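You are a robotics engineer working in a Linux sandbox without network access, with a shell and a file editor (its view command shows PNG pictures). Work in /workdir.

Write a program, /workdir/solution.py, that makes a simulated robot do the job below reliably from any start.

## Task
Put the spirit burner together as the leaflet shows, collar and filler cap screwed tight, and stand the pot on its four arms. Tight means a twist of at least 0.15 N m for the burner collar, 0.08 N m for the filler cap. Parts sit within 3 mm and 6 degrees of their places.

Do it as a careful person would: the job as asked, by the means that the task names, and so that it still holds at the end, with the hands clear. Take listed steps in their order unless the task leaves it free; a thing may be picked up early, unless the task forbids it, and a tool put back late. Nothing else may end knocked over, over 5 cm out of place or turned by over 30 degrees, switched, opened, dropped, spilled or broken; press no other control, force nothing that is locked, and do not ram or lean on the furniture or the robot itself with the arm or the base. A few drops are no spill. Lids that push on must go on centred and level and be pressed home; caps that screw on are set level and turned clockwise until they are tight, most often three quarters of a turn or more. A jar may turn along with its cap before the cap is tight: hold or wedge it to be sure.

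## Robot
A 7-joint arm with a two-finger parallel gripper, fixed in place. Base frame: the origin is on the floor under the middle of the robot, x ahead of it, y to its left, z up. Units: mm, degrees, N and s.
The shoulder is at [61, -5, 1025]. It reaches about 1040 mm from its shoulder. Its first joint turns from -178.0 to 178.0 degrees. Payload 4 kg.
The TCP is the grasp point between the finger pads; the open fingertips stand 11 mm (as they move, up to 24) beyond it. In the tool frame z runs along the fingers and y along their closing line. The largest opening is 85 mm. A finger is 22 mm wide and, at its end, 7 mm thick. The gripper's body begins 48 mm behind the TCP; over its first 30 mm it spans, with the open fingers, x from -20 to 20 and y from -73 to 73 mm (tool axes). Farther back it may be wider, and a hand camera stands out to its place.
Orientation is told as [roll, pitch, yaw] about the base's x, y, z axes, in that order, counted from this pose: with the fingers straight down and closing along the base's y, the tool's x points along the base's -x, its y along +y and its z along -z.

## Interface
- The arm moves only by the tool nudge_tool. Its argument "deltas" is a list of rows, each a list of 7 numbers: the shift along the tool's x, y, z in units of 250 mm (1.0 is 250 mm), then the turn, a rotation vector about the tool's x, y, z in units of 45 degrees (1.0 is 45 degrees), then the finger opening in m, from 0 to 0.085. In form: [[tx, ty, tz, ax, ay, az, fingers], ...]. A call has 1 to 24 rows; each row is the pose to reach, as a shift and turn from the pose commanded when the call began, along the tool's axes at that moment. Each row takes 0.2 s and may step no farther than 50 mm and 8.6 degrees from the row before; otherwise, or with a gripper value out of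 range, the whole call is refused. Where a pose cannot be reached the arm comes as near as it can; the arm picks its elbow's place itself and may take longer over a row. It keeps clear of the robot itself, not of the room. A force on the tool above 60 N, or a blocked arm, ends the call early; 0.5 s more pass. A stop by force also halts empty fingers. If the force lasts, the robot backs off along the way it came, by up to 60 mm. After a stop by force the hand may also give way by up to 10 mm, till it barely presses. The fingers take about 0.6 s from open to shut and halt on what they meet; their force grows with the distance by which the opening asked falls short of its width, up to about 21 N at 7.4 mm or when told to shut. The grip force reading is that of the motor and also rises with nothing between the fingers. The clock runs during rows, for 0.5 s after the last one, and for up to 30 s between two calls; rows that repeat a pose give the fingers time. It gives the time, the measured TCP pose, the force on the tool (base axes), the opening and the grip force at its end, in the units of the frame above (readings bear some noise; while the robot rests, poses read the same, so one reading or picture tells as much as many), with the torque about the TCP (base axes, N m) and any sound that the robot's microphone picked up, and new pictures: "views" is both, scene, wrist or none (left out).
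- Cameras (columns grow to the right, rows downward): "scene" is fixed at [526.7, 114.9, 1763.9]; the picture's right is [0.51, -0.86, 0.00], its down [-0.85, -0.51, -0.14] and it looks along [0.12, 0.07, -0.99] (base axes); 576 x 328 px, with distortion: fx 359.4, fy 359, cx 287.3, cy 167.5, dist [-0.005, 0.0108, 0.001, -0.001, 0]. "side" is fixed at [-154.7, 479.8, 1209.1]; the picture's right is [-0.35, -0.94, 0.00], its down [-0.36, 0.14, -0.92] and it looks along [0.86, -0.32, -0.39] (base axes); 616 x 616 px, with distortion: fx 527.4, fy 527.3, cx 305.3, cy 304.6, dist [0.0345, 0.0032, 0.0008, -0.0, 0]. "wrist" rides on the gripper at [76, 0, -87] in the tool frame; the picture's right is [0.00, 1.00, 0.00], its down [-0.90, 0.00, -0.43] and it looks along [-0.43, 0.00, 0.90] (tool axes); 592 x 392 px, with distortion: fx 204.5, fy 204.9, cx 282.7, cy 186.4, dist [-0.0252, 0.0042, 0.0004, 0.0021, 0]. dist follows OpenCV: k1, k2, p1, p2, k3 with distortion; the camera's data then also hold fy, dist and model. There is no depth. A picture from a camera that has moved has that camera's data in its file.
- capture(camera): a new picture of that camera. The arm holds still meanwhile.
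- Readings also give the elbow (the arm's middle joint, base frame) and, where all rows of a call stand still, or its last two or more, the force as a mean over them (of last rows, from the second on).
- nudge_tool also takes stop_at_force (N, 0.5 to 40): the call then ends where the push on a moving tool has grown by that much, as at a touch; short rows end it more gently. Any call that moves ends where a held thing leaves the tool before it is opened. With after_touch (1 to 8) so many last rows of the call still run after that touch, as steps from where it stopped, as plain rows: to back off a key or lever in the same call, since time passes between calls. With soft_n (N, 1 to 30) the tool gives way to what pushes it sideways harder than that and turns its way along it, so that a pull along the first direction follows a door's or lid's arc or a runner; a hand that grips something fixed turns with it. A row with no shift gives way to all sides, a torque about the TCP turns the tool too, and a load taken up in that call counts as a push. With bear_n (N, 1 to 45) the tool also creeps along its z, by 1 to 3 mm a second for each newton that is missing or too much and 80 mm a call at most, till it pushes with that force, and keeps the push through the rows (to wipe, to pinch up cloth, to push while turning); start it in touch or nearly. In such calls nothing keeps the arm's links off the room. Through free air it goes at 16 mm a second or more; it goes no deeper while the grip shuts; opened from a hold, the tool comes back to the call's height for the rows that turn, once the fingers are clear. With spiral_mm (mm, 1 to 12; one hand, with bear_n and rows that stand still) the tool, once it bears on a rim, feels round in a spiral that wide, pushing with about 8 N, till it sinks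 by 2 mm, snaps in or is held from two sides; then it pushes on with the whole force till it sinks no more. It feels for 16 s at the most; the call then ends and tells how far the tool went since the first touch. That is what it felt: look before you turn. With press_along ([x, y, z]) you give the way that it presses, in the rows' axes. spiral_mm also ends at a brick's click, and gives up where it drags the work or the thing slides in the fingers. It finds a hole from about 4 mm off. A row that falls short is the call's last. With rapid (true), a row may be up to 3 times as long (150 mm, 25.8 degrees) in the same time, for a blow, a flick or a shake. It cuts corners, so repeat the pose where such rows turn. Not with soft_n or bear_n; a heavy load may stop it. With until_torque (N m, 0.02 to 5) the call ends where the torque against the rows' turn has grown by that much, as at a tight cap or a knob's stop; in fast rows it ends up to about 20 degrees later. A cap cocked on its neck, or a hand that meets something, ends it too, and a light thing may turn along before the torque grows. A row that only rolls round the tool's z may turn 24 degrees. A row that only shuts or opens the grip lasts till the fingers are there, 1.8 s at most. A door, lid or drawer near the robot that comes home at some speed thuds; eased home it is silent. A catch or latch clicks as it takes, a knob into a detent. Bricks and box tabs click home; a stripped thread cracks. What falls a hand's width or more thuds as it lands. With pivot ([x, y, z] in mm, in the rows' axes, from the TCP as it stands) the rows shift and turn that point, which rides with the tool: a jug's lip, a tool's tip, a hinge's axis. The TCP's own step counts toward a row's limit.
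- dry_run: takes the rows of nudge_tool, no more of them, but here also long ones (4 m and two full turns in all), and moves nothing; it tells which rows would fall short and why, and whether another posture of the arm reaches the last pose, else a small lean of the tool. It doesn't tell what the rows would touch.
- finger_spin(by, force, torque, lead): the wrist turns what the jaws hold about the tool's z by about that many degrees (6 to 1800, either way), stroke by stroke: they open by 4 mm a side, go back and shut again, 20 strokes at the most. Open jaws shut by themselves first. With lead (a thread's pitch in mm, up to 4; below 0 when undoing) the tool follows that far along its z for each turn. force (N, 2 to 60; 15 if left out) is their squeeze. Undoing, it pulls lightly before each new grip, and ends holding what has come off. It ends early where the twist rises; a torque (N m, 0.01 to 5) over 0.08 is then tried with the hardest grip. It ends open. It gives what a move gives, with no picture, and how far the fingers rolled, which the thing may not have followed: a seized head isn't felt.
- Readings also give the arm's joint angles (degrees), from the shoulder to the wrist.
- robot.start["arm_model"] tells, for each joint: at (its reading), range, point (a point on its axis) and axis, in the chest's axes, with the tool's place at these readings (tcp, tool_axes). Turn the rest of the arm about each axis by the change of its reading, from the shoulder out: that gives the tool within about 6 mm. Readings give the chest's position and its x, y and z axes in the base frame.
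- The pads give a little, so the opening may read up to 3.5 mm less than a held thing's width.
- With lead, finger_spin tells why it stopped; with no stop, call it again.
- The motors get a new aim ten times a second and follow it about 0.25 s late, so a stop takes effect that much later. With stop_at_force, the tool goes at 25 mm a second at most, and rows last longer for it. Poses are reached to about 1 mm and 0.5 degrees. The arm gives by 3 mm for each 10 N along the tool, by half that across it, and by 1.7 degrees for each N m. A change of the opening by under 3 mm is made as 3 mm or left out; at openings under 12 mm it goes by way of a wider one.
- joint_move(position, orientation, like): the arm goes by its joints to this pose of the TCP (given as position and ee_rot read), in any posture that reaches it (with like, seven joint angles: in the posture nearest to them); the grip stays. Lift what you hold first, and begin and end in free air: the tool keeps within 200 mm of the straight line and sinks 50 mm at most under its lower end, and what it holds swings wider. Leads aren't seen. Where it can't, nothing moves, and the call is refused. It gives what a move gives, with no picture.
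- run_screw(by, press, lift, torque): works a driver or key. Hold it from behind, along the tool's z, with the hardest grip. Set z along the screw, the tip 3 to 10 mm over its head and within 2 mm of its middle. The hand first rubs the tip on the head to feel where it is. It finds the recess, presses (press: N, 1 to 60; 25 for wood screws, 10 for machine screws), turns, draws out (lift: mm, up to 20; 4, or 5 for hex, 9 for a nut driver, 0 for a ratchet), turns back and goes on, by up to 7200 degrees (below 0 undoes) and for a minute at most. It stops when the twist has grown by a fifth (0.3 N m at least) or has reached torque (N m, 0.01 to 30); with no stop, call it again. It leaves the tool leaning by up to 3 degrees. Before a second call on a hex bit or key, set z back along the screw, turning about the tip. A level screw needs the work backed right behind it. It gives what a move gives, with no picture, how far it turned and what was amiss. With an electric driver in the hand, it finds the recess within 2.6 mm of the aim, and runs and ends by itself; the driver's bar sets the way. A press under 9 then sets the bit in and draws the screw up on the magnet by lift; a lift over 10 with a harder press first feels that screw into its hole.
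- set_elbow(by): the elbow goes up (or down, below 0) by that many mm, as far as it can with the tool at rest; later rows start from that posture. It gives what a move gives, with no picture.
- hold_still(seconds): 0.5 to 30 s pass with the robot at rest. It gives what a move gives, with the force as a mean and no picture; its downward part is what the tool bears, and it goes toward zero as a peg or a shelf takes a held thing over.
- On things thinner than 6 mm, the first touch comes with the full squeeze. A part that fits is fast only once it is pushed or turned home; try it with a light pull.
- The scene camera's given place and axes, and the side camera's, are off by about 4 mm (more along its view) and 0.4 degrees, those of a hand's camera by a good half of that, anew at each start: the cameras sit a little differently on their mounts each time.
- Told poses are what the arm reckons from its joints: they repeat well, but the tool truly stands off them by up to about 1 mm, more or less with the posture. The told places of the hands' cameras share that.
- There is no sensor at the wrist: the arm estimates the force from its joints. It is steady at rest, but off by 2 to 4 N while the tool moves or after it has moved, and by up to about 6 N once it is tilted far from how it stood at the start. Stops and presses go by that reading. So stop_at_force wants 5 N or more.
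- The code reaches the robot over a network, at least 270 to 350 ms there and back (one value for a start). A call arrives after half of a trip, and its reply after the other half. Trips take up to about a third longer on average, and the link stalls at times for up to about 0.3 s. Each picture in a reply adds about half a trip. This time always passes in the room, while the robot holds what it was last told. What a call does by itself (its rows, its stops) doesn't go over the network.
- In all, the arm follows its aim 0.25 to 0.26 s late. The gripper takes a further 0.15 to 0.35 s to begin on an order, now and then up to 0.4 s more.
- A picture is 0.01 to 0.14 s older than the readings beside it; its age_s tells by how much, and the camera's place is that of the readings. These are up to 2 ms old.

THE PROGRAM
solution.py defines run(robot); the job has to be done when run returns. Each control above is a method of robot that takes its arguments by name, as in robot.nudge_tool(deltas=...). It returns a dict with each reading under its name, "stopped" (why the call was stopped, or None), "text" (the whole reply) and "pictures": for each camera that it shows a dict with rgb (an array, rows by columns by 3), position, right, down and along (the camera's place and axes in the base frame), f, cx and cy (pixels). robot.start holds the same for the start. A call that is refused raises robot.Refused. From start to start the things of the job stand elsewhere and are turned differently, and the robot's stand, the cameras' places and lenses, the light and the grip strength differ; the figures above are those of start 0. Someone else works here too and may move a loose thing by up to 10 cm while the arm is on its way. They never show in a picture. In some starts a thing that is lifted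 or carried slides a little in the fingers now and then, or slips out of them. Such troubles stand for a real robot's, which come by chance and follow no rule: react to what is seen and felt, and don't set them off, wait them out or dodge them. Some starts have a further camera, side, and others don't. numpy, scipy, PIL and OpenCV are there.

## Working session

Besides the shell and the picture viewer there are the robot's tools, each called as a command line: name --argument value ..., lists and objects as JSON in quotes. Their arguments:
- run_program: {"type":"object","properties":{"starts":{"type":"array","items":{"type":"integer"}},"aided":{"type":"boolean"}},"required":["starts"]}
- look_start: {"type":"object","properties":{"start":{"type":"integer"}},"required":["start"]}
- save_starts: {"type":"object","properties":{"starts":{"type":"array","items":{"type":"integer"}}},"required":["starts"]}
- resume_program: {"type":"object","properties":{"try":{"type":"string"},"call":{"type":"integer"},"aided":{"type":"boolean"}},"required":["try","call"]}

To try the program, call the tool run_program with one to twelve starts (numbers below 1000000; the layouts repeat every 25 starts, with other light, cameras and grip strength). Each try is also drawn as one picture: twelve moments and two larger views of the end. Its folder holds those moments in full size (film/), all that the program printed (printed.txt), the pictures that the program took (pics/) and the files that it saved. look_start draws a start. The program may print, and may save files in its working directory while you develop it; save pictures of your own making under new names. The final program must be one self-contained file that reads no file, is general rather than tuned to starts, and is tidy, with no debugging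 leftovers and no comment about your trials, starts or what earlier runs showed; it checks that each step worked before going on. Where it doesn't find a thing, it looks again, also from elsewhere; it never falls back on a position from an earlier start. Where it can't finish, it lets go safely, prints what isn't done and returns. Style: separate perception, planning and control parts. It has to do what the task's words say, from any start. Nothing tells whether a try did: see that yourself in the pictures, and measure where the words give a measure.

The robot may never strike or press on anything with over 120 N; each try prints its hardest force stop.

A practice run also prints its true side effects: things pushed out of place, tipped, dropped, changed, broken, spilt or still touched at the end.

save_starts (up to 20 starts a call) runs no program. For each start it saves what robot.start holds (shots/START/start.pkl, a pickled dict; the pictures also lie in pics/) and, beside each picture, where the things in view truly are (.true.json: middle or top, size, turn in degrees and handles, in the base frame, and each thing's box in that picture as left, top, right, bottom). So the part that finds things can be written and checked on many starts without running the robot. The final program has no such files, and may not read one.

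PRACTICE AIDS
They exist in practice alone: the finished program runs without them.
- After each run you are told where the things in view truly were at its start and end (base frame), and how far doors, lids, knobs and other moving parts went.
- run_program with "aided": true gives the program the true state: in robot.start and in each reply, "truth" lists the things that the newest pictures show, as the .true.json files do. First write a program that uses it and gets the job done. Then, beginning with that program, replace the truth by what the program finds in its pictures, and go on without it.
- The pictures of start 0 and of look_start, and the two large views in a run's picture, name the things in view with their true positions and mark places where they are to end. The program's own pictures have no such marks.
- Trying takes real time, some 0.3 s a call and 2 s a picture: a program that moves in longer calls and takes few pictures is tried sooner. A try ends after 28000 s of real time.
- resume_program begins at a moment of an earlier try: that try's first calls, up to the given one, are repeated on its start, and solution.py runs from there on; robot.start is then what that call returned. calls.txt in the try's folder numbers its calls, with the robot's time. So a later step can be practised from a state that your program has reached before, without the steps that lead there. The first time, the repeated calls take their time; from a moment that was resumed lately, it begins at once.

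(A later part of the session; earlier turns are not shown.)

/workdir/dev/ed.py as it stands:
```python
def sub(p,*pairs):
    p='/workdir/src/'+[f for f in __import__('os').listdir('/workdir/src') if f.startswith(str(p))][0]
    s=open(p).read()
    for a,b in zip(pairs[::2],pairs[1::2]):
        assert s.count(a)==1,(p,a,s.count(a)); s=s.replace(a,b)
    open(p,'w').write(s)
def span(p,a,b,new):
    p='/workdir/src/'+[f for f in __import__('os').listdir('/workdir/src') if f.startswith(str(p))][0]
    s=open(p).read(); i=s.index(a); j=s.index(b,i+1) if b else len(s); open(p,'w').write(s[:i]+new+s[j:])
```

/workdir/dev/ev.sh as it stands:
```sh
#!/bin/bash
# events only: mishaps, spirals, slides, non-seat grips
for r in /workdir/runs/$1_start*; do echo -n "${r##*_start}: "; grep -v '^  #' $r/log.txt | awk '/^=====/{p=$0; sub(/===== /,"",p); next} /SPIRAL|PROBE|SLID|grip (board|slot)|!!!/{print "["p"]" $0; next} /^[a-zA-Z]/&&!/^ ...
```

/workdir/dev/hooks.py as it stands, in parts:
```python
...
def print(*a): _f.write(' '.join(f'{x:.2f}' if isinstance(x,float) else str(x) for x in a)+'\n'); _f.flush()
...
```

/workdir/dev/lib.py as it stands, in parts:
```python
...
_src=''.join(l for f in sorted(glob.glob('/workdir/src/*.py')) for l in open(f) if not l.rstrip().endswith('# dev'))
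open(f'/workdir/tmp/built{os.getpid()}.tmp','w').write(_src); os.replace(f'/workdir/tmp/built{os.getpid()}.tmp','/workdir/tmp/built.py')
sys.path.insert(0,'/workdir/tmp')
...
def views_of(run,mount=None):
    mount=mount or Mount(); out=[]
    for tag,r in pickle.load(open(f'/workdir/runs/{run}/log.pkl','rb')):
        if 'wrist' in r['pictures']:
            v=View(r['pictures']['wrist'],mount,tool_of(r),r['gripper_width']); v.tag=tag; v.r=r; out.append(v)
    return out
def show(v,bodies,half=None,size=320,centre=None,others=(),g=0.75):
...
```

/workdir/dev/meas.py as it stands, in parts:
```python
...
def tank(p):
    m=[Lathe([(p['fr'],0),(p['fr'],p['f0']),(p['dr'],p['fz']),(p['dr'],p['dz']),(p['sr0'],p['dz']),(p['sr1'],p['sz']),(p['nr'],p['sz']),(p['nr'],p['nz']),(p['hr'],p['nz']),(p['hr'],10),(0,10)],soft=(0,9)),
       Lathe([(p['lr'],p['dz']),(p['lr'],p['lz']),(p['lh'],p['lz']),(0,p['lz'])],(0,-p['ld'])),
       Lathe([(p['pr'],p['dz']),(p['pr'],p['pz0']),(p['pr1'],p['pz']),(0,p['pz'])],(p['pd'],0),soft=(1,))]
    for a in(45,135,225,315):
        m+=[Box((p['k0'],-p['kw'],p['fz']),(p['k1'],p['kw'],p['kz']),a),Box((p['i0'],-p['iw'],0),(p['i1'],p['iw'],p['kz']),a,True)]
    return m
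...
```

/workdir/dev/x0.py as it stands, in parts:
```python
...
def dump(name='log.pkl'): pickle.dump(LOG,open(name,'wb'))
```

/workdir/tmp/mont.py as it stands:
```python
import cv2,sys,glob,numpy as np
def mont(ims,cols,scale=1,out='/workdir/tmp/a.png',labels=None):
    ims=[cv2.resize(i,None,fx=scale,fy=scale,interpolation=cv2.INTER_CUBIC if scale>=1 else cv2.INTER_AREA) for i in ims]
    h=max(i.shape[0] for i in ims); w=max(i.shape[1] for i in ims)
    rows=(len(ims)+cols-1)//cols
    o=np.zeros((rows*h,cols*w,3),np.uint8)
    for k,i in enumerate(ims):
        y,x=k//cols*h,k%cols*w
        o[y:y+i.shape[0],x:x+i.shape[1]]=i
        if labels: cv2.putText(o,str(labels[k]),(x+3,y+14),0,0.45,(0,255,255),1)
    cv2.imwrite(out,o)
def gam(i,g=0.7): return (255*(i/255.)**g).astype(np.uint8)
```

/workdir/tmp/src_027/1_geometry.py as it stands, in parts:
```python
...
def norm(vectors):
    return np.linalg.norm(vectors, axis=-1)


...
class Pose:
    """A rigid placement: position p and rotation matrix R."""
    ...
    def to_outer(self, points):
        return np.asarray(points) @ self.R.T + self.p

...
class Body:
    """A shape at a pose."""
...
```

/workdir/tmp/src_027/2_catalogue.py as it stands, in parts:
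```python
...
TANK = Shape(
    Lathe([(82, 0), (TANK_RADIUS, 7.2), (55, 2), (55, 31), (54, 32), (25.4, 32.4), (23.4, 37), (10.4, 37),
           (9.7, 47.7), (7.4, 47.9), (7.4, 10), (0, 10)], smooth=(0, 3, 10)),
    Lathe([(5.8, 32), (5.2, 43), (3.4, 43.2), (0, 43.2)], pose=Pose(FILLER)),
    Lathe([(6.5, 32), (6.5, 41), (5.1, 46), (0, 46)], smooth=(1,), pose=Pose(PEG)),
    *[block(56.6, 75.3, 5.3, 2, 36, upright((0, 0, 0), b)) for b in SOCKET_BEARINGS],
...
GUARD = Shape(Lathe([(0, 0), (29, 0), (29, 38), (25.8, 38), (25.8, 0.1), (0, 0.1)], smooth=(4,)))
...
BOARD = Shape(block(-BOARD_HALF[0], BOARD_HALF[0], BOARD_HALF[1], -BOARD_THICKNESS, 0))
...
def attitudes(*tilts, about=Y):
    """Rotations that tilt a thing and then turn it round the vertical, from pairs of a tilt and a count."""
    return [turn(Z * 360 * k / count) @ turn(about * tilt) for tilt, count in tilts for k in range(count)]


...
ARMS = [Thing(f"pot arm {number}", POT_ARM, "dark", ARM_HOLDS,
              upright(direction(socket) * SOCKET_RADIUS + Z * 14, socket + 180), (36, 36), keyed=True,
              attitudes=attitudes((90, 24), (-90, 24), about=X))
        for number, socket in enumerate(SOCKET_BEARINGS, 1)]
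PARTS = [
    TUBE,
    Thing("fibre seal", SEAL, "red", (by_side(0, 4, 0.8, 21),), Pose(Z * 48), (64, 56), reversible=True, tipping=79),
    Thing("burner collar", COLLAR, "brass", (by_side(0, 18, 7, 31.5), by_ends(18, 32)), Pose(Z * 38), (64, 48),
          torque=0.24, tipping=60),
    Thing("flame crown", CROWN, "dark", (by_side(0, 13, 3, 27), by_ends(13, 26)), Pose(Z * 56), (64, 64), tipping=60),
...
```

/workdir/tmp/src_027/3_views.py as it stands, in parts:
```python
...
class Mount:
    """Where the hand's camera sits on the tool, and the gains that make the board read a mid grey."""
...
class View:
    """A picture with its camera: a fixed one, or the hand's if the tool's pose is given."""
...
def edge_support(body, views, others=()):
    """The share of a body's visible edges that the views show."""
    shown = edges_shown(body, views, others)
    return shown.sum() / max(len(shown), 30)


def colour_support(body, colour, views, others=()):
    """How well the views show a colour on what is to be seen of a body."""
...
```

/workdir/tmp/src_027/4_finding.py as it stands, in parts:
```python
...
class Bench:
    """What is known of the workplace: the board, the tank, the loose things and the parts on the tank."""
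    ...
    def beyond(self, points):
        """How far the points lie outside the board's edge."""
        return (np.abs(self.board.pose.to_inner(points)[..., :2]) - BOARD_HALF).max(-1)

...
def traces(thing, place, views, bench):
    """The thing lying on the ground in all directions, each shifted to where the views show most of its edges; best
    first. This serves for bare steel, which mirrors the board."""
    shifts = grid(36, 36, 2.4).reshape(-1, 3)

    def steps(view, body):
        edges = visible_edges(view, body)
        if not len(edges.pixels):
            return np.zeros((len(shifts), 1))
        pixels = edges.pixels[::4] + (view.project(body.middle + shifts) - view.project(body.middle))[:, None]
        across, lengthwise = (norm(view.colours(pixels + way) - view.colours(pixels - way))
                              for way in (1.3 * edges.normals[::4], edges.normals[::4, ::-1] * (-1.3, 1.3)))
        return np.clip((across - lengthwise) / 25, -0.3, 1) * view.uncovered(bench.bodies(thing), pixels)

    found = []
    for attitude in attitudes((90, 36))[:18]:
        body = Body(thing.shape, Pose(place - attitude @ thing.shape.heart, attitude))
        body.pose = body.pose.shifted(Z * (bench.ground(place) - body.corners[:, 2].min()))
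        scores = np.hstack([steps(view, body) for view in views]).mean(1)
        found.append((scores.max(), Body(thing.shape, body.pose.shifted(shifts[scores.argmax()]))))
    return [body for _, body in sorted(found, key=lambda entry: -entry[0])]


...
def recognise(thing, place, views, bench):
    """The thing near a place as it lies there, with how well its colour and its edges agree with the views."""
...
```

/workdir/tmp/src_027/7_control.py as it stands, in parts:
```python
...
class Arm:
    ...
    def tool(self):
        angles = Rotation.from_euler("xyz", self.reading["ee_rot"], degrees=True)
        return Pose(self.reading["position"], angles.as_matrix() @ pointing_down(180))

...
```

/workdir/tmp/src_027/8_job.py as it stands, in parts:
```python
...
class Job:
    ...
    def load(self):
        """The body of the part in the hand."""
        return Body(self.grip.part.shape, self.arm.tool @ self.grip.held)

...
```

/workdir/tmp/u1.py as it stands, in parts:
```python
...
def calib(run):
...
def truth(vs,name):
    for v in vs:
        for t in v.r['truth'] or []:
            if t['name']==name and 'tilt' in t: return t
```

run_program --starts '[236,237,238,239,240,241,242,243,244,245,246,247]' --aided true

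```text
start 236: the program ran to its end; ended at 865 s after 250 calls; force stops 0; side effects: none; picture: runs/028_start236/film.png
truly, at the start (base frame, mm): spirit tank middle [541.0, 343.0, 761.0], turned -45.0 degrees; wick tube middle [361.0, 354.0, 767.0], turned -45.0 degrees; fibre seal middle [345.0, 296.0, 739.0], turned -77.0 degrees; flame crown middle [409.0, 395.0, 743.0], turned -118.0 degrees; wind guard middle [450.0, 548.0, 756.0], turned 19.0 degrees; copper snuffer middle [496.0, 466.0, 757.0], turned -125.0 degrees; pot arm middle [558.0, 193.0, 779.0], turned -135.0 degrees; pot arm middle [585.0, 166.0, 779.0], turned -135.0 degrees; pot arm middle [612.0, 139.0, 779.0], turned -135.0 degrees; pot arm middle [639.0, 113.0, 779.0], turned -135.0 degrees; one cup pot middle [692.0, 278.0, 778.0], turned -122.0 degrees; burner collar middle [277.0, 479.0, 740.0], turned -105.0 degrees; filler cap middle [651.0, 433.0, 735.0], turned 100.0 degrees; wick block middle [361.0, 354.0, 747.0], turned -45.0 degrees; small tea glass middle [216.0, 506.0, 764.0], turned -45.0 degrees; small tea glass middle [279.0, 569.0, 764.0], turned -45.0 degrees
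truly, at the end (base frame, mm): spirit tank middle [540.0, 343.0, 761.0], turned -48.0 degrees; wick tube middle [541.0, 343.0, 776.0], turned -63.0 degrees; fibre seal middle [541.0, 343.0, 787.0], turned -86.0 degrees; flame crown middle [540.0, 342.0, 799.0], turned -128.0 degrees; wind guard middle [540.0, 343.0, 788.0], turned -6.0 degrees; copper snuffer middle [569.0, 311.0, 789.0], turned -142.0 degrees; pot arm middle [538.0, 298.0, 788.0], turned -93.0 degrees; pot arm middle [495.0, 345.0, 788.0], turned 177.0 degrees; pot arm middle [542.0, 388.0, 788.0], turned 87.0 degrees; pot arm middle [585.0, 341.0, 788.0], turned -3.0 degrees; one cup pot middle [564.0, 317.0, 866.0], turned -47.0 degrees; burner collar middle [540.0, 343.0, 784.0], turned -122.0 degrees; filler cap middle [508.0, 314.0, 779.0], turned 98.0 degrees; arm rack middle [582.0, 137.0, 749.0], turned -45.0 degrees; grey work board middle [523.0, 325.0, 731.0], turned -45.0 degrees; wick block middle [361.0, 353.0, 747.0], turned -45.0 degrees

start 237: the program ran to its end; ended at 886 s after 248 calls; force stops 0; side effects: none; picture: runs/028_start237/film.png
truly, at the start (base frame, mm): spirit tank middle [600.0, 395.0, 761.0], turned 57.0 degrees; wick tube middle [396.0, 389.0, 767.0], turned -45.0 degrees; fibre seal middle [390.0, 579.0, 735.0], turned -124.0 degrees; flame crown middle [573.0, 554.0, 743.0], turned -50.0 degrees; wind guard middle [408.0, 494.0, 756.0], turned -102.0 degrees; copper snuffer middle [449.0, 357.0, 757.0], turned -168.0 degrees; pot arm middle [593.0, 229.0, 779.0], turned -135.0 degrees; pot arm middle [620.0, 202.0, 779.0], turned -135.0 degrees; pot arm middle [647.0, 175.0, 779.0], turned -135.0 degrees; pot arm middle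 [674.0, 148.0, 779.0], turned -135.0 degrees; one cup pot middle [746.0, 279.0, 778.0], turned -37.0 degrees; burner collar middle [299.0, 438.0, 746.0], turned -144.0 degrees; filler cap middle [520.0, 544.0, 747.0], turned -162.0 degrees; small tea glass middle [251.0, 541.0, 764.0], turned -45.0 degrees; small tea glass middle [191.0, 601.0, 764.0], turned -45.0 degrees; small tea glass middle [315.0, 605.0, 764.0], turned -45.0 degrees
truly, at the end (base frame, mm): spirit tank middle [601.0, 395.0, 761.0], turned 56.0 degrees; wick tube middle [601.0, 396.0, 776.0], turned -63.0 degrees; fibre seal middle [601.0, 396.0, 787.0], turned -131.0 degrees; flame crown middle [601.0, 396.0, 799.0], turned -68.0 degrees; wind guard middle [601.0, 396.0, 788.0], turned -129.0 degrees; copper snuffer middle [624.0, 431.0, 789.0], turned -125.0 degrees; pot arm middle [610.0, 351.0, 788.0], turned -79.0 degrees; pot arm middle [557.0, 387.0, 788.0], turned -169.0 degrees; pot arm middle [592.0, 440.0, 788.0], turned 101.0 degrees; pot arm middle [645.0, 404.0, 788.0], turned 11.0 degrees; one cup pot middle [621.0, 426.0, 866.0], turned 57.0 degrees; burner collar middle [601.0, 395.0, 784.0], turned -167.0 degrees; filler cap middle [637.0, 372.0, 779.0], turned 85.0 degrees; grey work board middle [559.0, 361.0, 731.0], turned -45.0 degrees; arm rack middle [618.0, 173.0, 749.0], turned -45.0 degrees; wick block middle [396.0, 389.0, 747.0], turned -45.0 degrees

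start 238: the program ran to its end; ended at 1040 s after 296 calls; force stops 0; side effects: none; picture: runs/028_start238/film.png
truly, at the start (base frame, mm): spirit tank middle [612.0, 272.0, 761.0], turned -45.0 degrees; wick tube middle [431.0, 283.0, 767.0], turned -45.0 degrees; fibre seal middle [371.0, 432.0, 727.0], turned -50.0 degrees; flame crown middle [466.0, 315.0, 743.0], turned -156.0 degrees; wind guard middle [508.0, 490.0, 756.0], turned -49.0 degrees; copper snuffer middle [777.0, 334.0, 735.0], turned 129.0 degrees; pot arm middle [629.0, 122.0, 779.0], turned -135.0 degrees; pot arm middle [656.0, 96.0, 779.0], turned -135.0 degrees; pot arm middle [682.0, 69.0, 779.0], turned -135.0 degrees; pot arm middle [709.0, 42.0, 779.0], turned -135.0 degrees; one cup pot middle [799.0, 178.0, 778.0], turned -113.0 degrees; burner collar middle [302.0, 376.0, 740.0], turned -129.0 degrees; filler cap middle [534.0, 421.0, 747.0], turned 142.0 degrees; wick block middle [431.0, 283.0, 747.0], turned -45.0 degrees; grey work board middle [594.0, 255.0, 731.0], turned -45.0 degrees; small tea glass middle [286.0, 435.0, 764.0], turned -45.0 degrees
truly, at the end (base frame, mm): spirit tank middle [611.0, 272.0, 761.0], turned -45.0 degrees; wick tube middle [612.0, 271.0, 776.0], turned -59.0 degrees; fibre seal middle [611.0, 272.0, 787.0], turned -80.0 degrees; flame crown middle [612.0, 272.0, 799.0], turned -165.0 degrees; wind guard middle [612.0, 272.0, 788.0], turned -64.0 degrees; copper snuffer middle [642.0, 242.0, 789.0], turned -16.0 degrees; pot arm middle [611.0, 227.0, 788.0], turned -90.0 degrees; pot arm middle [566.0, 272.0, 788.0], turned 180.0 degrees; pot arm middle [612.0, 317.0, 788.0], turned 90.0 degrees; pot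 arm middle [656.0, 272.0, 788.0], turned 0.0 degrees; one cup pot middle [637.0, 248.0, 866.0], turned -45.0 degrees; burner collar middle [611.0, 272.0, 784.0], turned 153.0 degrees; filler cap middle [581.0, 242.0, 779.0], turned -119.0 degrees; grey work board middle [594.0, 255.0, 731.0], turned -45.0 degrees; wick block middle [431.0, 283.0, 747.0], turned -45.0 degrees; burner leaflet middle [791.0, 481.0, 858.0], turned -43.0 degrees

start 239: the program ran to its end; ended at 951 s after 266 calls; force stops 0; side effects: none; picture: runs/028_start239/film.png
truly, at the start (base frame, mm): spirit tank middle [612.0, 343.0, 761.0], turned -45.0 degrees; wick tube middle [431.0, 354.0, 767.0], turned -45.0 degrees; fibre seal middle [488.0, 290.0, 739.0], turned -28.0 degrees; flame crown middle [634.0, 515.0, 737.0], turned 148.0 degrees; wind guard middle [507.0, 579.0, 756.0], turned -105.0 degrees; copper snuffer middle [455.0, 403.0, 757.0], turned 13.0 degrees; pot arm middle [629.0, 193.0, 779.0], turned -135.0 degrees; pot arm middle [656.0, 166.0, 779.0], turned -135.0 degrees; pot arm middle [682.0, 139.0, 779.0], turned -135.0 degrees; pot arm middle [709.0, 113.0, 779.0], turned -135.0 degrees; one cup pot middle [760.0, 265.0, 778.0], turned 23.0 degrees; burner collar middle [465.0, 502.0, 746.0], turned 123.0 degrees; filler cap middle [559.0, 455.0, 747.0], turned 149.0 degrees; arm rack middle [654.0, 138.0, 749.0], turned -45.0 degrees
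truly, at the end (base frame, mm): spirit tank middle [612.0, 342.0, 761.0], turned -47.0 degrees; wick tube middle [612.0, 343.0, 776.0], turned -78.0 degrees; fibre seal middle [612.0, 343.0, 787.0], turned -25.0 degrees; flame crown middle [611.0, 342.0, 799.0], turned -10.0 degrees; wind guard middle [612.0, 343.0, 788.0], turned -120.0 degrees; copper snuffer middle [642.0, 312.0, 789.0], turned 47.0 degrees; pot arm middle [611.0, 297.0, 788.0], turned -92.0 degrees; pot arm middle [567.0, 343.0, 788.0], turned 178.0 degrees; pot arm middle [613.0, 387.0, 788.0], turned 88.0 degrees; pot arm middle [657.0, 341.0, 788.0], turned -2.0 degrees; one cup pot middle [637.0, 317.0, 866.0], turned -47.0 degrees; burner collar middle [612.0, 342.0, 784.0], turned 106.0 degrees; filler cap middle [581.0, 313.0, 779.0], turned -177.0 degrees; grey work board middle [594.0, 325.0, 731.0], turned -45.0 degrees; wick block middle [431.0, 353.0, 747.0], turned -45.0 degrees; burner leaflet middle [805.0, 574.0, 858.0], turned -44.0 degrees

start 240: the program ran to its end; ended at 834 s after 235 calls; force stops 0; side effects: none; picture: runs/028_start240/film.png
truly, at the start (base frame, mm): spirit tank middle [559.0, 317.0, 761.0], turned 133.0 degrees; wick tube middle [396.0, 318.0, 767.0], turned -45.0 degrees; fibre seal middle [440.0, 209.0, 739.0], turned 123.0 degrees; flame crown middle [443.0, 370.0, 743.0], turned -45.0 degrees; wind guard middle [440.0, 457.0, 756.0], turned 109.0 degrees; copper snuffer middle [547.0, 501.0, 757.0], turned -87.0 degrees; pot arm middle [593.0, 158.0, 779.0], turned -135.0 degrees; pot arm middle [620.0, 131.0, 779.0], turned -135.0 degrees; pot arm middle [647.0, 104.0, 779.0], turned -135.0 degrees; pot arm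 middle [674.0, 77.0, 779.0], turned -135.0 degrees; one cup pot middle [770.0, 221.0, 778.0], turned -57.0 degrees; burner collar middle [320.0, 332.0, 746.0], turned -134.0 degrees; filler cap middle [438.0, 284.0, 747.0], turned -35.0 degrees; wick block middle [396.0, 318.0, 747.0], turned -45.0 degrees; grey work board middle [559.0, 290.0, 731.0], turned -45.0 degrees; arm rack middle [619.0, 103.0, 749.0], turned -45.0 degrees
truly, at the end (base frame, mm): spirit tank middle [559.0, 318.0, 761.0], turned 133.0 degrees; wick tube middle [559.0, 317.0, 776.0], turned -62.0 degrees; fibre seal middle [559.0, 318.0, 787.0], turned 127.0 degrees; flame crown middle [559.0, 318.0, 799.0], turned -56.0 degrees; wind guard middle [559.0, 317.0, 788.0], turned 96.0 degrees; copper snuffer middle [530.0, 349.0, 789.0], turned -138.0 degrees; pot arm middle [560.0, 363.0, 788.0], turned 88.0 degrees; pot arm middle [557.0, 273.0, 788.0], turned -92.0 degrees; pot arm middle [514.0, 320.0, 788.0], turned 178.0 degrees; pot arm middle [604.0, 316.0, 788.0], turned -2.0 degrees; one cup pot middle [535.0, 344.0, 866.0], turned 133.0 degrees; burner collar middle [559.0, 318.0, 784.0], turned -155.0 degrees; filler cap middle [590.0, 347.0, 779.0], turned 92.0 degrees; wick block middle [396.0, 318.0, 747.0], turned -45.0 degrees; grey work board middle [559.0, 290.0, 731.0], turned -45.0 degrees; small tea glass middle [251.0, 470.0, 764.0], turned -45.0 degrees

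start 241: the program ran to its end; ended at 833 s after 238 calls; force stops 0; side effects: none; picture: runs/028_start241/film.png
truly, at the start (base frame, mm): spirit tank middle [473.0, 295.0, 761.0], turned 44.0 degrees; wick tube middle [325.0, 318.0, 767.0], turned -45.0 degrees; fibre seal middle [347.0, 402.0, 739.0], turned 39.0 degrees; flame crown middle [373.0, 370.0, 743.0], turned -45.0 degrees; wind guard middle [395.0, 465.0, 756.0], turned -12.0 degrees; copper snuffer middle [576.0, 204.0, 757.0], turned 129.0 degrees; pot arm middle [523.0, 158.0, 779.0], turned -135.0 degrees; pot arm middle [550.0, 131.0, 779.0], turned -135.0 degrees; pot arm middle [576.0, 104.0, 779.0], turned -135.0 degrees; pot arm middle [603.0, 77.0, 779.0], turned -135.0 degrees; one cup pot middle [675.0, 208.0, 778.0], turned -37.0 degrees; burner collar middle [288.0, 359.0, 746.0], turned -104.0 degrees; filler cap middle [680.0, 332.0, 735.0], turned -176.0 degrees; arm rack middle [548.0, 103.0, 749.0], turned -45.0 degrees; dry tag middle [762.0, -112.0, 767.0], turned 45.0 degrees; clean tag middle [791.0, -140.0, 767.0], turned 45.0 degrees
truly, at the end (base frame, mm): spirit tank middle [473.0, 295.0, 761.0], turned 44.0 degrees; wick tube middle [473.0, 294.0, 776.0], turned -61.0 degrees; fibre seal middle [473.0, 295.0, 787.0], turned 18.0 degrees; flame crown middle [473.0, 295.0, 799.0], turned -55.0 degrees; wind guard middle [474.0, 295.0, 788.0], turned -9.0 degrees; copper snuffer middle [504.0, 325.0, 789.0], turned 155.0 degrees; pot arm middle [472.0, 250.0, 788.0], turned -91.0 degrees; pot arm middle [428.0, 296.0, 788.0], turned 179.0 degrees; pot arm middle [474.0, 340.0, 788.0], turned 89.0 degrees; pot arm middle [518.0, 294.0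, 788.0], turned -1.0 degrees; one cup pot middle [499.0, 319.0, 866.0], turned 44.0 degrees; burner collar middle [473.0, 295.0, 784.0], turned -131.0 degrees; filler cap middle [503.0, 264.0, 779.0], turned -98.0 degrees; wick block middle [325.0, 318.0, 747.0], turned -45.0 degrees; carrier stem middle [315.0, 598.0, 820.0], turned -45.0 degrees; grey work board middle [488.0, 290.0, 731.0], turned -45.0 degrees

start 242: the program ran to its end; ended at 1073 s after 313 calls; force stops 0; side effects: none; picture: runs/028_start242/film.png
truly, at the start (base frame, mm): spirit tank middle [612.0, 272.0, 761.0], turned -45.0 degrees; wick tube middle [431.0, 283.0, 767.0], turned -45.0 degrees; fibre seal middle [489.0, 142.0, 735.0], turned 137.0 degrees; flame crown middle [666.0, 387.0, 743.0], turned 132.0 degrees; wind guard middle [470.0, 451.0, 756.0], turned 145.0 degrees; copper snuffer middle [625.0, 476.0, 735.0], turned 141.0 degrees; pot arm middle [629.0, 122.0, 779.0], turned -135.0 degrees; pot arm middle [656.0, 96.0, 779.0], turned -135.0 degrees; pot arm middle [682.0, 69.0, 779.0], turned -135.0 degrees; pot arm middle [709.0, 42.0, 779.0], turned -135.0 degrees; one cup pot middle [773.0, 193.0, 778.0], turned -3.0 degrees; burner collar middle [356.0, 323.0, 746.0], turned 134.0 degrees; filler cap middle [553.0, 164.0, 747.0], turned -164.0 degrees
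truly, at the end (base frame, mm): spirit tank middle [612.0, 272.0, 761.0], turned -45.0 degrees; wick tube middle [612.0, 273.0, 776.0], turned -47.0 degrees; fibre seal middle [612.0, 272.0, 787.0], turned 84.0 degrees; flame crown middle [612.0, 272.0, 799.0], turned 127.0 degrees; wind guard middle [612.0, 272.0, 788.0], turned 122.0 degrees; copper snuffer middle [642.0, 241.0, 789.0], turned -37.0 degrees; pot arm middle [612.0, 227.0, 788.0], turned -90.0 degrees; pot arm middle [567.0, 272.0, 788.0], turned 180.0 degrees; pot arm middle [612.0, 317.0, 788.0], turned 90.0 degrees; pot arm middle [657.0, 272.0, 788.0], turned 0.0 degrees; one cup pot middle [637.0, 248.0, 866.0], turned -45.0 degrees; burner collar middle [612.0, 272.0, 784.0], turned 106.0 degrees; filler cap middle [581.0, 242.0, 779.0], turned 11.0 degrees; grey work board middle [594.0, 255.0, 731.0], turned -45.0 degrees; burner leaflet middle [832.0, 465.0, 858.0], turned -57.0 degrees; wick block middle [431.0, 283.0, 747.0], turned -45.0 degrees

start 243: the program ran to its end; ended at 913 s after 249 calls; force stops 0; side effects: none; picture: runs/028_start243/film.png
truly, at the start (base frame, mm): spirit tank middle [682.0, 343.0, 761.0], turned -45.0 degrees; wick tube middle [502.0, 354.0, 767.0], turned -45.0 degrees; fibre seal middle [460.0, 520.0, 727.0], turned -86.0 degrees; flame crown middle [549.0, 405.0, 743.0], turned -45.0 degrees; wind guard middle [536.0, 488.0, 756.0], turned -143.0 degrees; copper snuffer middle [785.0, 410.0, 757.0], turned 169.0 degrees; pot arm middle [699.0, 193.0, 779.0], turned -135.0 degrees; pot arm middle [726.0, 166.0, 779.0], turned -135.0 degrees; pot arm middle [753.0, 139.0, 779.0], turned -135.0 degrees; pot arm middle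 [780.0, 113.0, 779.0], turned -135.0 degrees; one cup pot middle [852.0, 244.0, 778.0], turned -37.0 degrees; burner collar middle [401.0, 459.0, 741.0], turned 11.0 degrees; filler cap middle [577.0, 286.0, 747.0], turned -3.0 degrees; arm rack middle [725.0, 138.0, 749.0], turned -45.0 degrees; wick block middle [502.0, 354.0, 747.0], turned -45.0 degrees; grey work board middle [665.0, 325.0, 731.0], turned -45.0 degrees
truly, at the end (base frame, mm): spirit tank middle [682.0, 343.0, 761.0], turned -45.0 degrees; wick tube middle [682.0, 343.0, 776.0], turned -60.0 degrees; fibre seal middle [682.0, 343.0, 787.0], turned -126.0 degrees; flame crown middle [682.0, 343.0, 799.0], turned -50.0 degrees; wind guard middle [682.0, 343.0, 788.0], turned -118.0 degrees; copper snuffer middle [713.0, 313.0, 789.0], turned 71.0 degrees; pot arm middle [682.0, 388.0, 788.0], turned 90.0 degrees; pot arm middle [682.0, 298.0, 788.0], turned -90.0 degrees; pot arm middle [637.0, 343.0, 788.0], turned 180.0 degrees; pot arm middle [727.0, 342.0, 788.0], turned 0.0 degrees; one cup pot middle [707.0, 317.0, 866.0], turned -46.0 degrees; burner collar middle [682.0, 343.0, 784.0], turned -12.0 degrees; filler cap middle [652.0, 312.0, 779.0], turned 161.0 degrees; grey work board middle [665.0, 325.0, 731.0], turned -45.0 degrees; wick block middle [502.0, 353.0, 747.0], turned -45.0 degrees; carrier stem middle [491.0, 633.0, 820.0], turned -45.0 degrees

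start 244: the program ran to its end; ended at 870 s after 252 calls; force stops 0; side effects: none; picture: runs/028_start244/film.png
truly, at the start (base frame, mm): spirit tank middle [628.0, 280.0, 761.0], turned 41.0 degrees; wick tube middle [396.0, 247.0, 767.0], turned -45.0 degrees; fibre seal middle [494.0, 502.0, 734.0], turned -33.0 degrees; flame crown middle [580.0, 409.0, 743.0], turned 170.0 degrees; wind guard middle [346.0, 351.0, 756.0], turned -59.0 degrees; copper snuffer middle [489.0, 310.0, 757.0], turned 54.0 degrees; pot arm middle [593.0, 87.0, 779.0], turned -135.0 degrees; pot arm middle [620.0, 60.0, 779.0], turned -135.0 degrees; pot arm middle [647.0, 33.0, 779.0], turned -135.0 degrees; pot arm middle [674.0, 6.0, 779.0], turned -135.0 degrees; one cup pot middle [746.0, 138.0, 778.0], turned -37.0 degrees; burner collar middle [281.0, 295.0, 746.0], turned 132.0 degrees; filler cap middle [451.0, 236.0, 747.0], turned -160.0 degrees; wick block middle [396.0, 247.0, 747.0], turned -45.0 degrees; small tea glass middle [251.0, 400.0, 764.0], turned -45.0 degrees; grey work board middle [559.0, 219.0, 731.0], turned -45.0 degrees
truly, at the end (base frame, mm): spirit tank middle [629.0, 280.0, 761.0], turned 37.0 degrees; wick tube middle [629.0, 280.0, 776.0], turned -68.0 degrees; fibre seal middle [629.0, 280.0, 787.0], turned 57.0 degrees; flame crown middle [629.0, 281.0, 799.0], turned 155.0 degrees; wind guard middle [629.0, 280.0, 788.0], turned -60.0 degrees; copper snuffer middle [664.0, 306.0, 789.0], turned -47.0 degrees; pot arm middle [622.0, 235.0, 788.0], turned -98.0 degrees; pot arm middle [584.0, 286.0, 788.0], turned 172.0 degrees; pot arm middle [635.0, 325.0, 788.0], turned 82.0 degrees; pot arm middle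 [673.0, 274.0, 788.0], turned -8.0 degrees; one cup pot middle [657.0, 301.0, 866.0], turned 37.0 degrees; burner collar middle [629.0, 280.0, 784.0], turned 97.0 degrees; filler cap middle [655.0, 246.0, 779.0], turned -106.0 degrees; grey work board middle [559.0, 219.0, 731.0], turned -45.0 degrees; burner leaflet middle [781.0, 477.0, 858.0], turned -39.0 degrees; arm rack middle [617.0, 31.0, 749.0], turned -45.0 degrees

start 245: the program ran to its end; ended at 946 s after 269 calls; force stops 0; side effects: none; picture: runs/028_start245/film.png
truly, at the start (base frame, mm): spirit tank middle [612.0, 343.0, 761.0], turned -45.0 degrees; wick tube middle [431.0, 354.0, 767.0], turned -45.0 degrees; fibre seal middle [461.0, 498.0, 739.0], turned 25.0 degrees; flame crown middle [484.0, 380.0, 743.0], turned -19.0 degrees; wind guard middle [465.0, 286.0, 756.0], turned -39.0 degrees; copper snuffer middle [562.0, 465.0, 757.0], turned -140.0 degrees; pot arm middle [629.0, 193.0, 779.0], turned -135.0 degrees; pot arm middle [656.0, 166.0, 779.0], turned -135.0 degrees; pot arm middle [682.0, 139.0, 779.0], turned -135.0 degrees; pot arm middle [709.0, 113.0, 779.0], turned -135.0 degrees; one cup pot middle [786.0, 271.0, 778.0], turned -173.0 degrees; burner collar middle [537.0, 177.0, 746.0], turned 8.0 degrees; filler cap middle [718.0, 482.0, 735.0], turned 145.0 degrees; small tea glass middle [226.0, 566.0, 764.0], turned -45.0 degrees; small tea glass middle [286.0, 506.0, 764.0], turned -45.0 degrees; small tea glass middle [290.0, 629.0, 764.0], turned -45.0 degrees
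truly, at the end (base frame, mm): spirit tank middle [611.0, 343.0, 761.0], turned -46.0 degrees; wick tube middle [611.0, 344.0, 776.0], turned -61.0 degrees; fibre seal middle [611.0, 343.0, 787.0], turned -5.0 degrees; flame crown middle [611.0, 343.0, 799.0], turned -24.0 degrees; wind guard middle [611.0, 343.0, 788.0], turned -38.0 degrees; copper snuffer middle [641.0, 313.0, 789.0], turned 109.0 degrees; pot arm middle [611.0, 298.0, 788.0], turned -91.0 degrees; pot arm middle [566.0, 343.0, 788.0], turned 179.0 degrees; pot arm middle [612.0, 388.0, 788.0], turned 89.0 degrees; pot arm middle [656.0, 343.0, 788.0], turned -1.0 degrees; one cup pot middle [636.0, 318.0, 866.0], turned -46.0 degrees; burner collar middle [611.0, 343.0, 784.0], turned 11.0 degrees; filler cap middle [580.0, 313.0, 779.0], turned 31.0 degrees; arm rack middle [653.0, 137.0, 749.0], turned -45.0 degrees; grey work board middle [594.0, 325.0, 731.0], turned -45.0 degrees; wick block middle [431.0, 353.0, 747.0], turned -45.0 degrees

start 246: the program ran to its end; ended at 837 s after 237 calls; force stops 0; side effects: none; picture: runs/028_start246/film.png
truly, at the start (base frame, mm): spirit tank middle [576.0, 308.0, 761.0], turned -45.0 degrees; wick tube middle [396.0, 318.0, 767.0], turned -45.0 degrees; fibre seal middle [431.0, 470.0, 739.0], turned -96.0 degrees; flame crown middle [508.0, 214.0, 743.0], turned 68.0 degrees; wind guard middle [484.0, 561.0, 756.0], turned -159.0 degrees; copper snuffer middle [642.0, 448.0, 745.0], turned 167.0 degrees; pot arm middle [593.0, 158.0, 779.0], turned -135.0 degrees; pot arm middle [620.0, 131.0, 779.0], turned -135.0 degrees; pot arm middle [647.0, 104.0, 779.0], turned -135.0 degrees; pot arm middle [674.0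, 77.0, 779.0], turned -135.0 degrees; one cup pot middle [748.0, 238.0, 778.0], turned -124.0 degrees; burner collar middle [539.0, 498.0, 746.0], turned -16.0 degrees; filler cap middle [443.0, 385.0, 747.0], turned -135.0 degrees; small tea glass middle [251.0, 470.0, 764.0], turned -45.0 degrees; small tea glass middle [191.0, 530.0, 764.0], turned -45.0 degrees; small tea glass middle [315.0, 534.0, 764.0], turned -45.0 degrees
truly, at the end (base frame, mm): spirit tank middle [576.0, 308.0, 761.0], turned -45.0 degrees; wick tube middle [577.0, 308.0, 776.0], turned -60.0 degrees; fibre seal middle [577.0, 308.0, 787.0], turned -112.0 degrees; flame crown middle [576.0, 307.0, 799.0], turned 82.0 degrees; wind guard middle [576.0, 308.0, 788.0], turned 174.0 degrees; copper snuffer middle [607.0, 277.0, 789.0], turned -109.0 degrees; pot arm middle [576.0, 263.0, 788.0], turned -90.0 degrees; pot arm middle [531.0, 308.0, 788.0], turned 180.0 degrees; pot arm middle [576.0, 353.0, 788.0], turned 90.0 degrees; pot arm middle [621.0, 308.0, 788.0], turned 0.0 degrees; one cup pot middle [601.0, 284.0, 866.0], turned -45.0 degrees; burner collar middle [576.0, 308.0, 784.0], turned -31.0 degrees; filler cap middle [546.0, 277.0, 779.0], turned -155.0 degrees; arm rack middle [617.0, 102.0, 749.0], turned -46.0 degrees; grey work board middle [559.0, 290.0, 731.0], turned -45.0 degrees; wick block middle [396.0, 318.0, 747.0], turned -45.0 degrees

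start 247: the program ran to its end; ended at 1076 s after 309 calls; force stops 0; side effects: none; picture: runs/028_start247/film.png
truly, at the start (base frame, mm): spirit tank middle [605.0, 416.0, 761.0], turned 40.0 degrees; wick tube middle [396.0, 389.0, 767.0], turned -45.0 degrees; fibre seal middle [455.0, 484.0, 739.0], turned -54.0 degrees; flame crown middle [528.0, 298.0, 743.0], turned -162.0 degrees; wind guard middle [433.0, 322.0, 756.0], turned 116.0 degrees; copper snuffer middle [605.0, 596.0, 735.0], turned 3.0 degrees; pot arm middle [593.0, 229.0, 779.0], turned -135.0 degrees; pot arm middle [620.0, 202.0, 779.0], turned -135.0 degrees; pot arm middle [647.0, 175.0, 779.0], turned -135.0 degrees; pot arm middle [674.0, 148.0, 779.0], turned -135.0 degrees; one cup pot middle [763.0, 300.0, 778.0], turned -139.0 degrees; burner collar middle [353.0, 564.0, 740.0], turned -60.0 degrees; filler cap middle [532.0, 525.0, 747.0], turned 111.0 degrees; wick block middle [396.0, 389.0, 747.0], turned -45.0 degrees; small tea glass middle [251.0, 541.0, 764.0], turned -45.0 degrees; small tea glass middle [315.0, 605.0, 764.0], turned -45.0 degrees
truly, at the end (base frame, mm): spirit tank middle [605.0, 416.0, 761.0], turned 40.0 degrees; wick tube middle [605.0, 417.0, 776.0], turned -50.0 degrees; fibre seal middle [605.0, 416.0, 787.0], turned -73.0 degrees; flame crown middle [605.0, 416.0, 799.0], turned -163.0 degrees; wind guard middle [605.0, 417.0, 788.0], turned 106.0 degrees; copper snuffer middle [638.0, 445.0, 789.0], turned -112.0 degrees; pot arm middle [608.0, 461.0, 788.0], turned 85.0 degrees; pot arm middle [650.0, 413.0, 788.0], turned -5.0 degrees; pot arm middle [601.0, 371.0, 788.0], turned -95.0 degrees; pot arm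 middle [560.0, 420.0, 788.0], turned 175.0 degrees; one cup pot middle [632.0, 440.0, 866.0], turned 41.0 degrees; burner collar middle [605.0, 416.0, 784.0], turned -90.0 degrees; filler cap middle [632.0, 384.0, 779.0], turned 106.0 degrees; grey work board middle [559.0, 361.0, 731.0], turned -45.0 degrees; arm rack middle [618.0, 172.0, 749.0], turned -45.0 degrees; wick block middle [396.0, 389.0, 747.0], turned -45.0 degrees
```

```bash
cd /workdir; dev/ev.sh 028 1200 90; grep -h 'tight after' runs/028*/log.txt | sort | uniq -c; grep -hi 'crack\|sound' runs/028*/log.txt | sed 's/.*sound/sound/' | cut -c1-80 | sort | uniq -c
```

```text
236: [burner collar] grip board [6.36 . 27.5] 135.00 31.50 45.50;The burner is together and the pot stands on it.;real 2788;

237: [fibre seal] grip board [10.85 . 21.87] 112.50 21 35;The burner is together and the pot stands on it.;real 2922;

238: [burner collar] grip board [8.31 . 17.69] 67.50 31.50 45.50;[burner collar] grip board [7.14 . 26.61] 127.50 31.50 45.50;[copper snuffer] grip board [-6.36 . 14.94] 45.00 21 35;[copper snuffer] grip board [-8.92 . 20.13] 82.50 21 35;[copper snuffer] grip board [7.14 . 26.78] 127.50 21 35;The burner is together and the pot stands on it.;real 3492;

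239: [flame crown] grip board [-8.63 . 23.17] 120.00 27 41;flame crown: it is no longer there;pot arm 1: stopped in row 5: the held thing left the tool; the commanded pose is now the m;pot arm 1: it does not sit in its place;The burner is together and the pot stands on it.;real 3058;

240: [pot] SLID 2;The burner is together and the pot stands on it.;real 2858;

241: The burner is together and the pot stands on it.;real 2889;

242: [fibre seal] grip board [10.85 . 20.37] 112.50 21 35;[copper snuffer] grip board [-7.14 . 15.82] 52.50 21 35;[copper snuffer] grip board [7.14 . 26.78] 127.50 21 35;copper snuffer: stopped in row 12: the held thing left the tool; the commanded pose is now;copper snuffer: it does not sit in its place;pot: stopped in row 9: the held thing left the tool; the commanded pose is now the measure;pot: it does not sit in its place;The burner is together and the pot stands on it.;real 3431;

243: [burner collar] grip board [9.36 . 27.5] 135.00 31.50 45.50;The burner is together and the pot stands on it.;real 3098;

244: [fibre seal] grip board [-10.98 . 21.36] 97.50 21 35;The burner is together and the pot stands on it.;real 2891;

245: [filler cap] grip board [6.93 . 15.07] 45.00 21 35;[filler cap] grip board [-7.77 . 27.97] 127.50 21 35;[wind guard] FOUND wind guard err [-2.9 -4.9 11.] tilt 88/0 !!! .43 .27;The burner is together and the pot stands on it.;real 3235;

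246: The burner is together and the pot stands on it.;real 3074;

247: [burner collar] grip board [-7.14 . 15.65] 52.50 31.50 45.50;[burner collar] SLID 4;[burner collar] grip board [-7.14 . 26.61] 127.50 31.50 45.50;[copper snuffer] grip board [-5.48 . 15.66] 37.50 21 35;[copper snuffer] grip board [-8.92 . 20.13] 82.50 21 35;[copper snuffer] grip board [7.14 . 26.78] 127.50 21 35;[pot] grip board [-19.13 . 49.76] 157.50 55 69;The burner is together and the pot stands on it.;real 3399;

     24    tight after 11
```

```bash
cd /workdir; cat tmp/u1.py; sed -n '20,60p' dev/lib.py; grep -n -A12 '===== wind guard' runs/028_start245/log.txt | grep -o 'pic[0-9]*\|FOUND.*\|stock.*' | head -20;  grep -A40 '===== wind guard' runs/026_start221/log.txt | grep -o 'pic[0-9]*\|FOUND.*\|stock.*\|grip.*' | head -12
```

```text
import sys; sys.path.insert(0,'/workdir/dev')
from lib import *
def calib(run):
    m=Mount(); vs=views_of(run,m); cal=[v for v in vs if v.tag in('cal','')]
    cal=cal[:[i for i,v in enumerate(vs) if v.tag=='survey'][0]][-(4 if run<'017' else 6):]
    place=spot_tank(cal[0]); balance(cal[0],place); tank=find_tank(place,cal,m)
    if run<'017':
        sv=[v for v in vs if v.tag=='survey'][:8]; sv=[v for v in sv if edge_support(tank,[v])>.3 and len(visible_edges(v,tank).pixels)>300]
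        fit(tank,sv+cal,LEVEL,(4,3,2,2),mount=m)
    b=Bench(); b.tank=tank; b.board=find_board(cal,tank)
    return vs,b,m
def truth(vs,name):
    for v in vs:
        for t in v.r['truth'] or []:
            if t['name']==name and 'tilt' in t: return t
    M=np.array([[k,0,size/2-k*uv[0]],[0,k,size/2-k*uv[1]]])
    im=gam(cv2.warpAffine(np.ascontiguousarray(v.rgb[...,::-1]),M,(size,size),flags=cv2.INTER_CUBIC),g)
    for b in bodies:
        for u in visible_edges(v,b,others).pixels@M[:,:2].T+M[:,2]: cv2.circle(im,tuple(np.round(u*8).astype(int)),7,(255,40,0),-1,cv2.LINE_AA,3)
    return im
pic61
pic62
pic63
FOUND wind guard err [-2.9 -4.9 11. ] tilt 88/0 !!! 0.43 0.27
pic64
pic65
pic66
pic67
pic68
pic69
pic70
pic71
pic82
pic83
pic84
FOUND wind guard err [-0.6 -3.6 -0.2] tilt 0/0 0.55 0.33
pic85
pic86
pic87
pic88
pic89
pic90
pic91
pic92
```

```bash
cd /workdir; grep -A60 '===== wind guard' runs/026_start221/log.txt | grep -o 'pic[0-9]*\|FOUND.*\|stock.*\|grip.*' | sed -n '12,22p'; cat > tmp/x1.py <<'E'
import sys; sys.path.insert(0,'/workdir/tmp')
from u1 import *
G=PARTS[5]; ims=[]
for run,idx in (('028_start245',(61,62,63)),('026_start221',(82,83,84))):
    vs,b,m=calib(run)
    L=pickle.load(open(f'/workdir/runs/{run}/log.pkl','rb'))
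    views=[next(v for v in vs if v.r['n']==L[i][1]['n']) for i in idx]
    t=truth(views,'wind guard'); true=Body(GUARD,Pose(np.array(t['centre'])-Z*19))
    body,share,sup=recognise(G,true.pose.to_outer(GUARD.heart),views,b)
    print(run,t['centre'],body.middle,body.pose.tilt,share,sup,'true',edge_support(true,views),colour_support(true,'steel',views))
    ims+=[show(v,[],centre=true.middle,half=60,size=210) for v in views]+[show(v,[true],half=60,size=210) for v in views]
mont(ims,6)
E
python3 tmp/x1.py
```

```text
pic92
stock:  MISSING []
pic93
pic94
pic95
FOUND wind guard err [-6.6  6.6 13. ] tilt 89/0 !!! 0.50 0.45
grip board [24.    0.   15.99] 90.00 58 72
pic96
pic97
pic98
pic99
028_start245 [504.0, 278.0, 756.0] [503.99 277.86 755.73] 1.3229267179629444e-06 0.6548662185668945 0.7860114752580487 true 0.8128524555871857 0.8866644851821033
026_start221 [484.0, 561.0, 756.0] [484.43 560.91 755.83] 3.0078003845691498e-06 0.5481421947479248 0.8283748348796649 true 0.7364555891316618 0.7582708088299767
```

View /workdir/tmp/a.png

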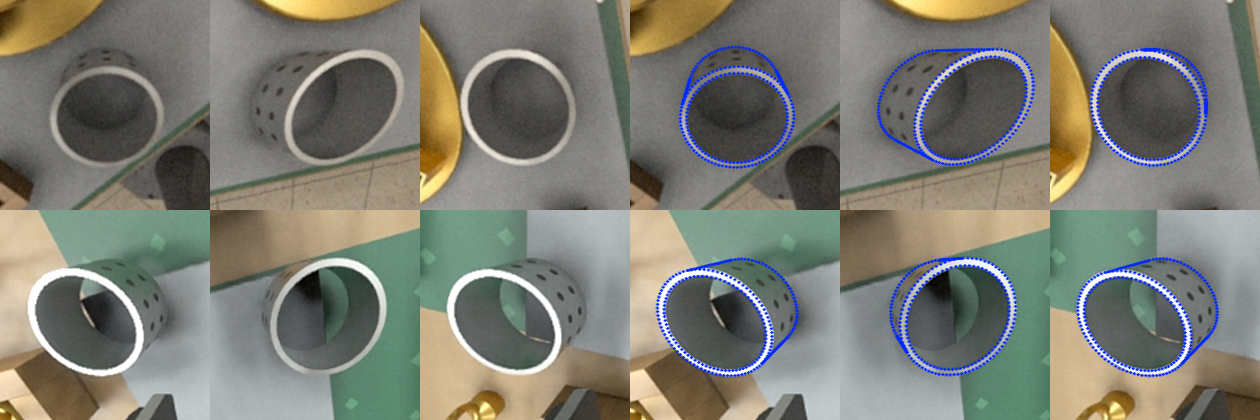

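```bash
cd /workdir; cat > tmp/x2.py <<'E'
import sys; sys.path.insert(0,'/workdir/tmp')
from u1 import *
# cache: first locate views of every part, for many runs
out={}
for run in sorted(os.path.basename(p) for r in ('019','022','026','028') for p in glob.glob(f'/workdir/runs/{r}_start*')):
    try: vs,b,m=calib(run)
    except Exception as e: print(run,e); continue
    d={}
    for part in PARTS:
        if part in ARMS: continue
        loc=[v for v in vs if v.tag=='locate '+part.name][:3]
        if len(loc)==3:
            t=truth(loc,{'pot':'one cup pot'}.get(part.name,part.name))
            if t: d[part.name]=(t,[(v.r['pictures']['wrist'],v.tool.p,v.tool.R,v.opening) for v in loc])
    out[run]=((m.pose.p,m.pose.R,m.gains),(b.tank.pose.p,b.tank.pose.R),(b.board.pose.p,b.board.pose.R),d)
pickle.dump(out,open('/workdir/tmp/loc.pkl','wb')); print(len(out))
E
cat > tmp/x3.py <<'E'
import sys; sys.path.insert(0,'/workdir/dev')
from lib import *
cv2.setNumThreads(1)
D=pickle.load(open('/workdir/tmp/loc.pkl','rb'))
def load(run,name):
    (p,R,g),tk,bd,d=D[run]; m=Mount(); m.pose=Pose(p,R); m.gains=g; b=Bench(); b.tank=Body(TANK,Pose(*tk)); b.board=Body(BOARD,Pose(*bd))
    t,vv=d[name]; return t,[View(pic,m,Pose(p,R),o) for pic,p,R,o in vv],b
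if __name__=='__main__':
  rng=np.random.default_rng(0); n=int(sys.argv[2]); t0=time.time()
  for part in [PARTS[int(k)] for k in sys.argv[1].split(',')]:
    bad=tot=0
    for run in D:
        if part.name not in D[run][3]: continue
        t,views,b=load(run,part.name); res=[]
        for k in range(n):
            place=np.array(t['centre'])+rng.normal(0,2.5,3)
            body,share,sup=recognise(part,place,views,b); tot+=1
            e=norm(body.middle-t['centre']); tl=min(t['tilt'],180-t['tilt']) if part.reversible else t['tilt']
            if e>3 or abs(body.pose.tilt-tl)>10: bad+=1; res.append(f'{e:.0f}mm {body.pose.tilt:.0f}/{tl} {share:.2f} {sup:.2f}')
        if res: print(run,part.name,res)
    print(part.name,bad,'of',tot,round(time.time()-t0),'s')
E
time python3 tmp/x2.py && python3 tmp/x3.py 5 5
```

```text
48
019_start128 wind guard ['14mm 87/0 0.40 0.19', '19mm 0/0 0.45 0.12', '14mm 90/0 0.40 0.33', '14mm 87/0 0.40 0.19', '12mm 90/0 0.40 0.25']
022_start203 wind guard ['6mm 24/0 0.59 0.36']
022_start206 wind guard ['5mm 22/0 0.53 0.34', '10mm 32/0 0.52 0.25']
026_start221 wind guard ['4mm 0/0 0.55 0.31', '6mm 3/0 0.55 0.33']
028_start245 wind guard ['4mm 0/0 0.65 0.39']
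wind guard 11 of 225 250 s
real	2m18.598s
user	2m8.497s
sys	0m2.365s
```

```bash
cd /workdir; python3 - <<'E'
import sys; sys.path.insert(0,'/workdir/dev')
from ed import *
sub(4,'''    """The thing lying on the ground in all directions, each shifted to where the views show most of its edges; best
    first. This serves for bare steel, which mirrors the board."""''','''    """The thing standing on the ground and lying there in all directions, each shifted to where the views show most
    of its edges; best first. This serves for bare steel, which mirrors the board."""''',
'for attitude in attitudes((90, 36))[:18]:','for attitude in attitudes((0, 1), (90, 36))[:19]:')
E
(python3 tmp/x3.py 5 5 > tmp/o1.txt &  sleep 3; python3 tmp/x3.py 1,2,3,4,6 2 > tmp/o2.txt; wait); cat tmp/o1.txt tmp/o2.txt
```

```text
022_start206 wind guard ['10mm 32/0 0.52 0.25']
wind guard 1 of 225 275 s
fibre seal 0 of 94 26 s
burner collar 0 of 94 56 s
flame crown 0 of 94 83 s
filler cap 0 of 94 111 s
copper snuffer 0 of 90 160 s
```

```bash
cd /workdir; cat > tmp/x4.py <<'E'
import sys; sys.path.insert(0,'/workdir/tmp')
from x3 import *
t,views,b=load('022_start206','wind guard'); G=PARTS[5]
true=Body(GUARD,Pose(np.array(t['centre'])-Z*19)); print(t['centre'],b.beyond(true.middle),edge_support(true,views))
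rng=np.random.default_rng(1)
for k in range(10):
    place=np.array(t['centre'])+rng.normal(0,3,3)
    tr=traces(G,place,views,b)[:3]; body,share,sup=recognise(G,place,views,b)
    print(b.beyond(place).round(),[(round(x.pose.tilt),round(norm(x.middle-true.middle))) for x in tr],round(body.pose.tilt),round(share,2),round(sup,2))
mont([show(v,[true],half=60,size=210) for v in views],3)
E
python3 tmp/x4.py
```

```text
[533.0, 455.0, 756.0] -1.1796278619281964 0.5644303782214343
1.0 [(0, 14), (90, 3), (90, 6)] 0 0.54 0.86
-2.0 [(0, 2), (90, 18), (90, 20)] 0 0.53 0.87
-1.0 [(0, 1), (90, 12), (90, 12)] 0 0.54 0.87
-1.0 [(0, 2), (90, 18), (90, 11)] 0 0.49 0.86
-3.0 [(0, 1), (90, 21), (90, 13)] 0 0.48 0.86
0.0 [(90, 4), (0, 15), (90, 3)] 0 0.53 0.87
-3.0 [(0, 1), (90, 21), (90, 14)] 0 0.48 0.86
1.0 [(90, 5), (0, 12), (90, 3)] 0 0.54 0.86
-11.0 [(0, 2), (90, 18), (90, 12)] 0 0.54 0.86
-2.0 [(0, 2), (90, 20), (90, 12)] 0 0.53 0.86
```

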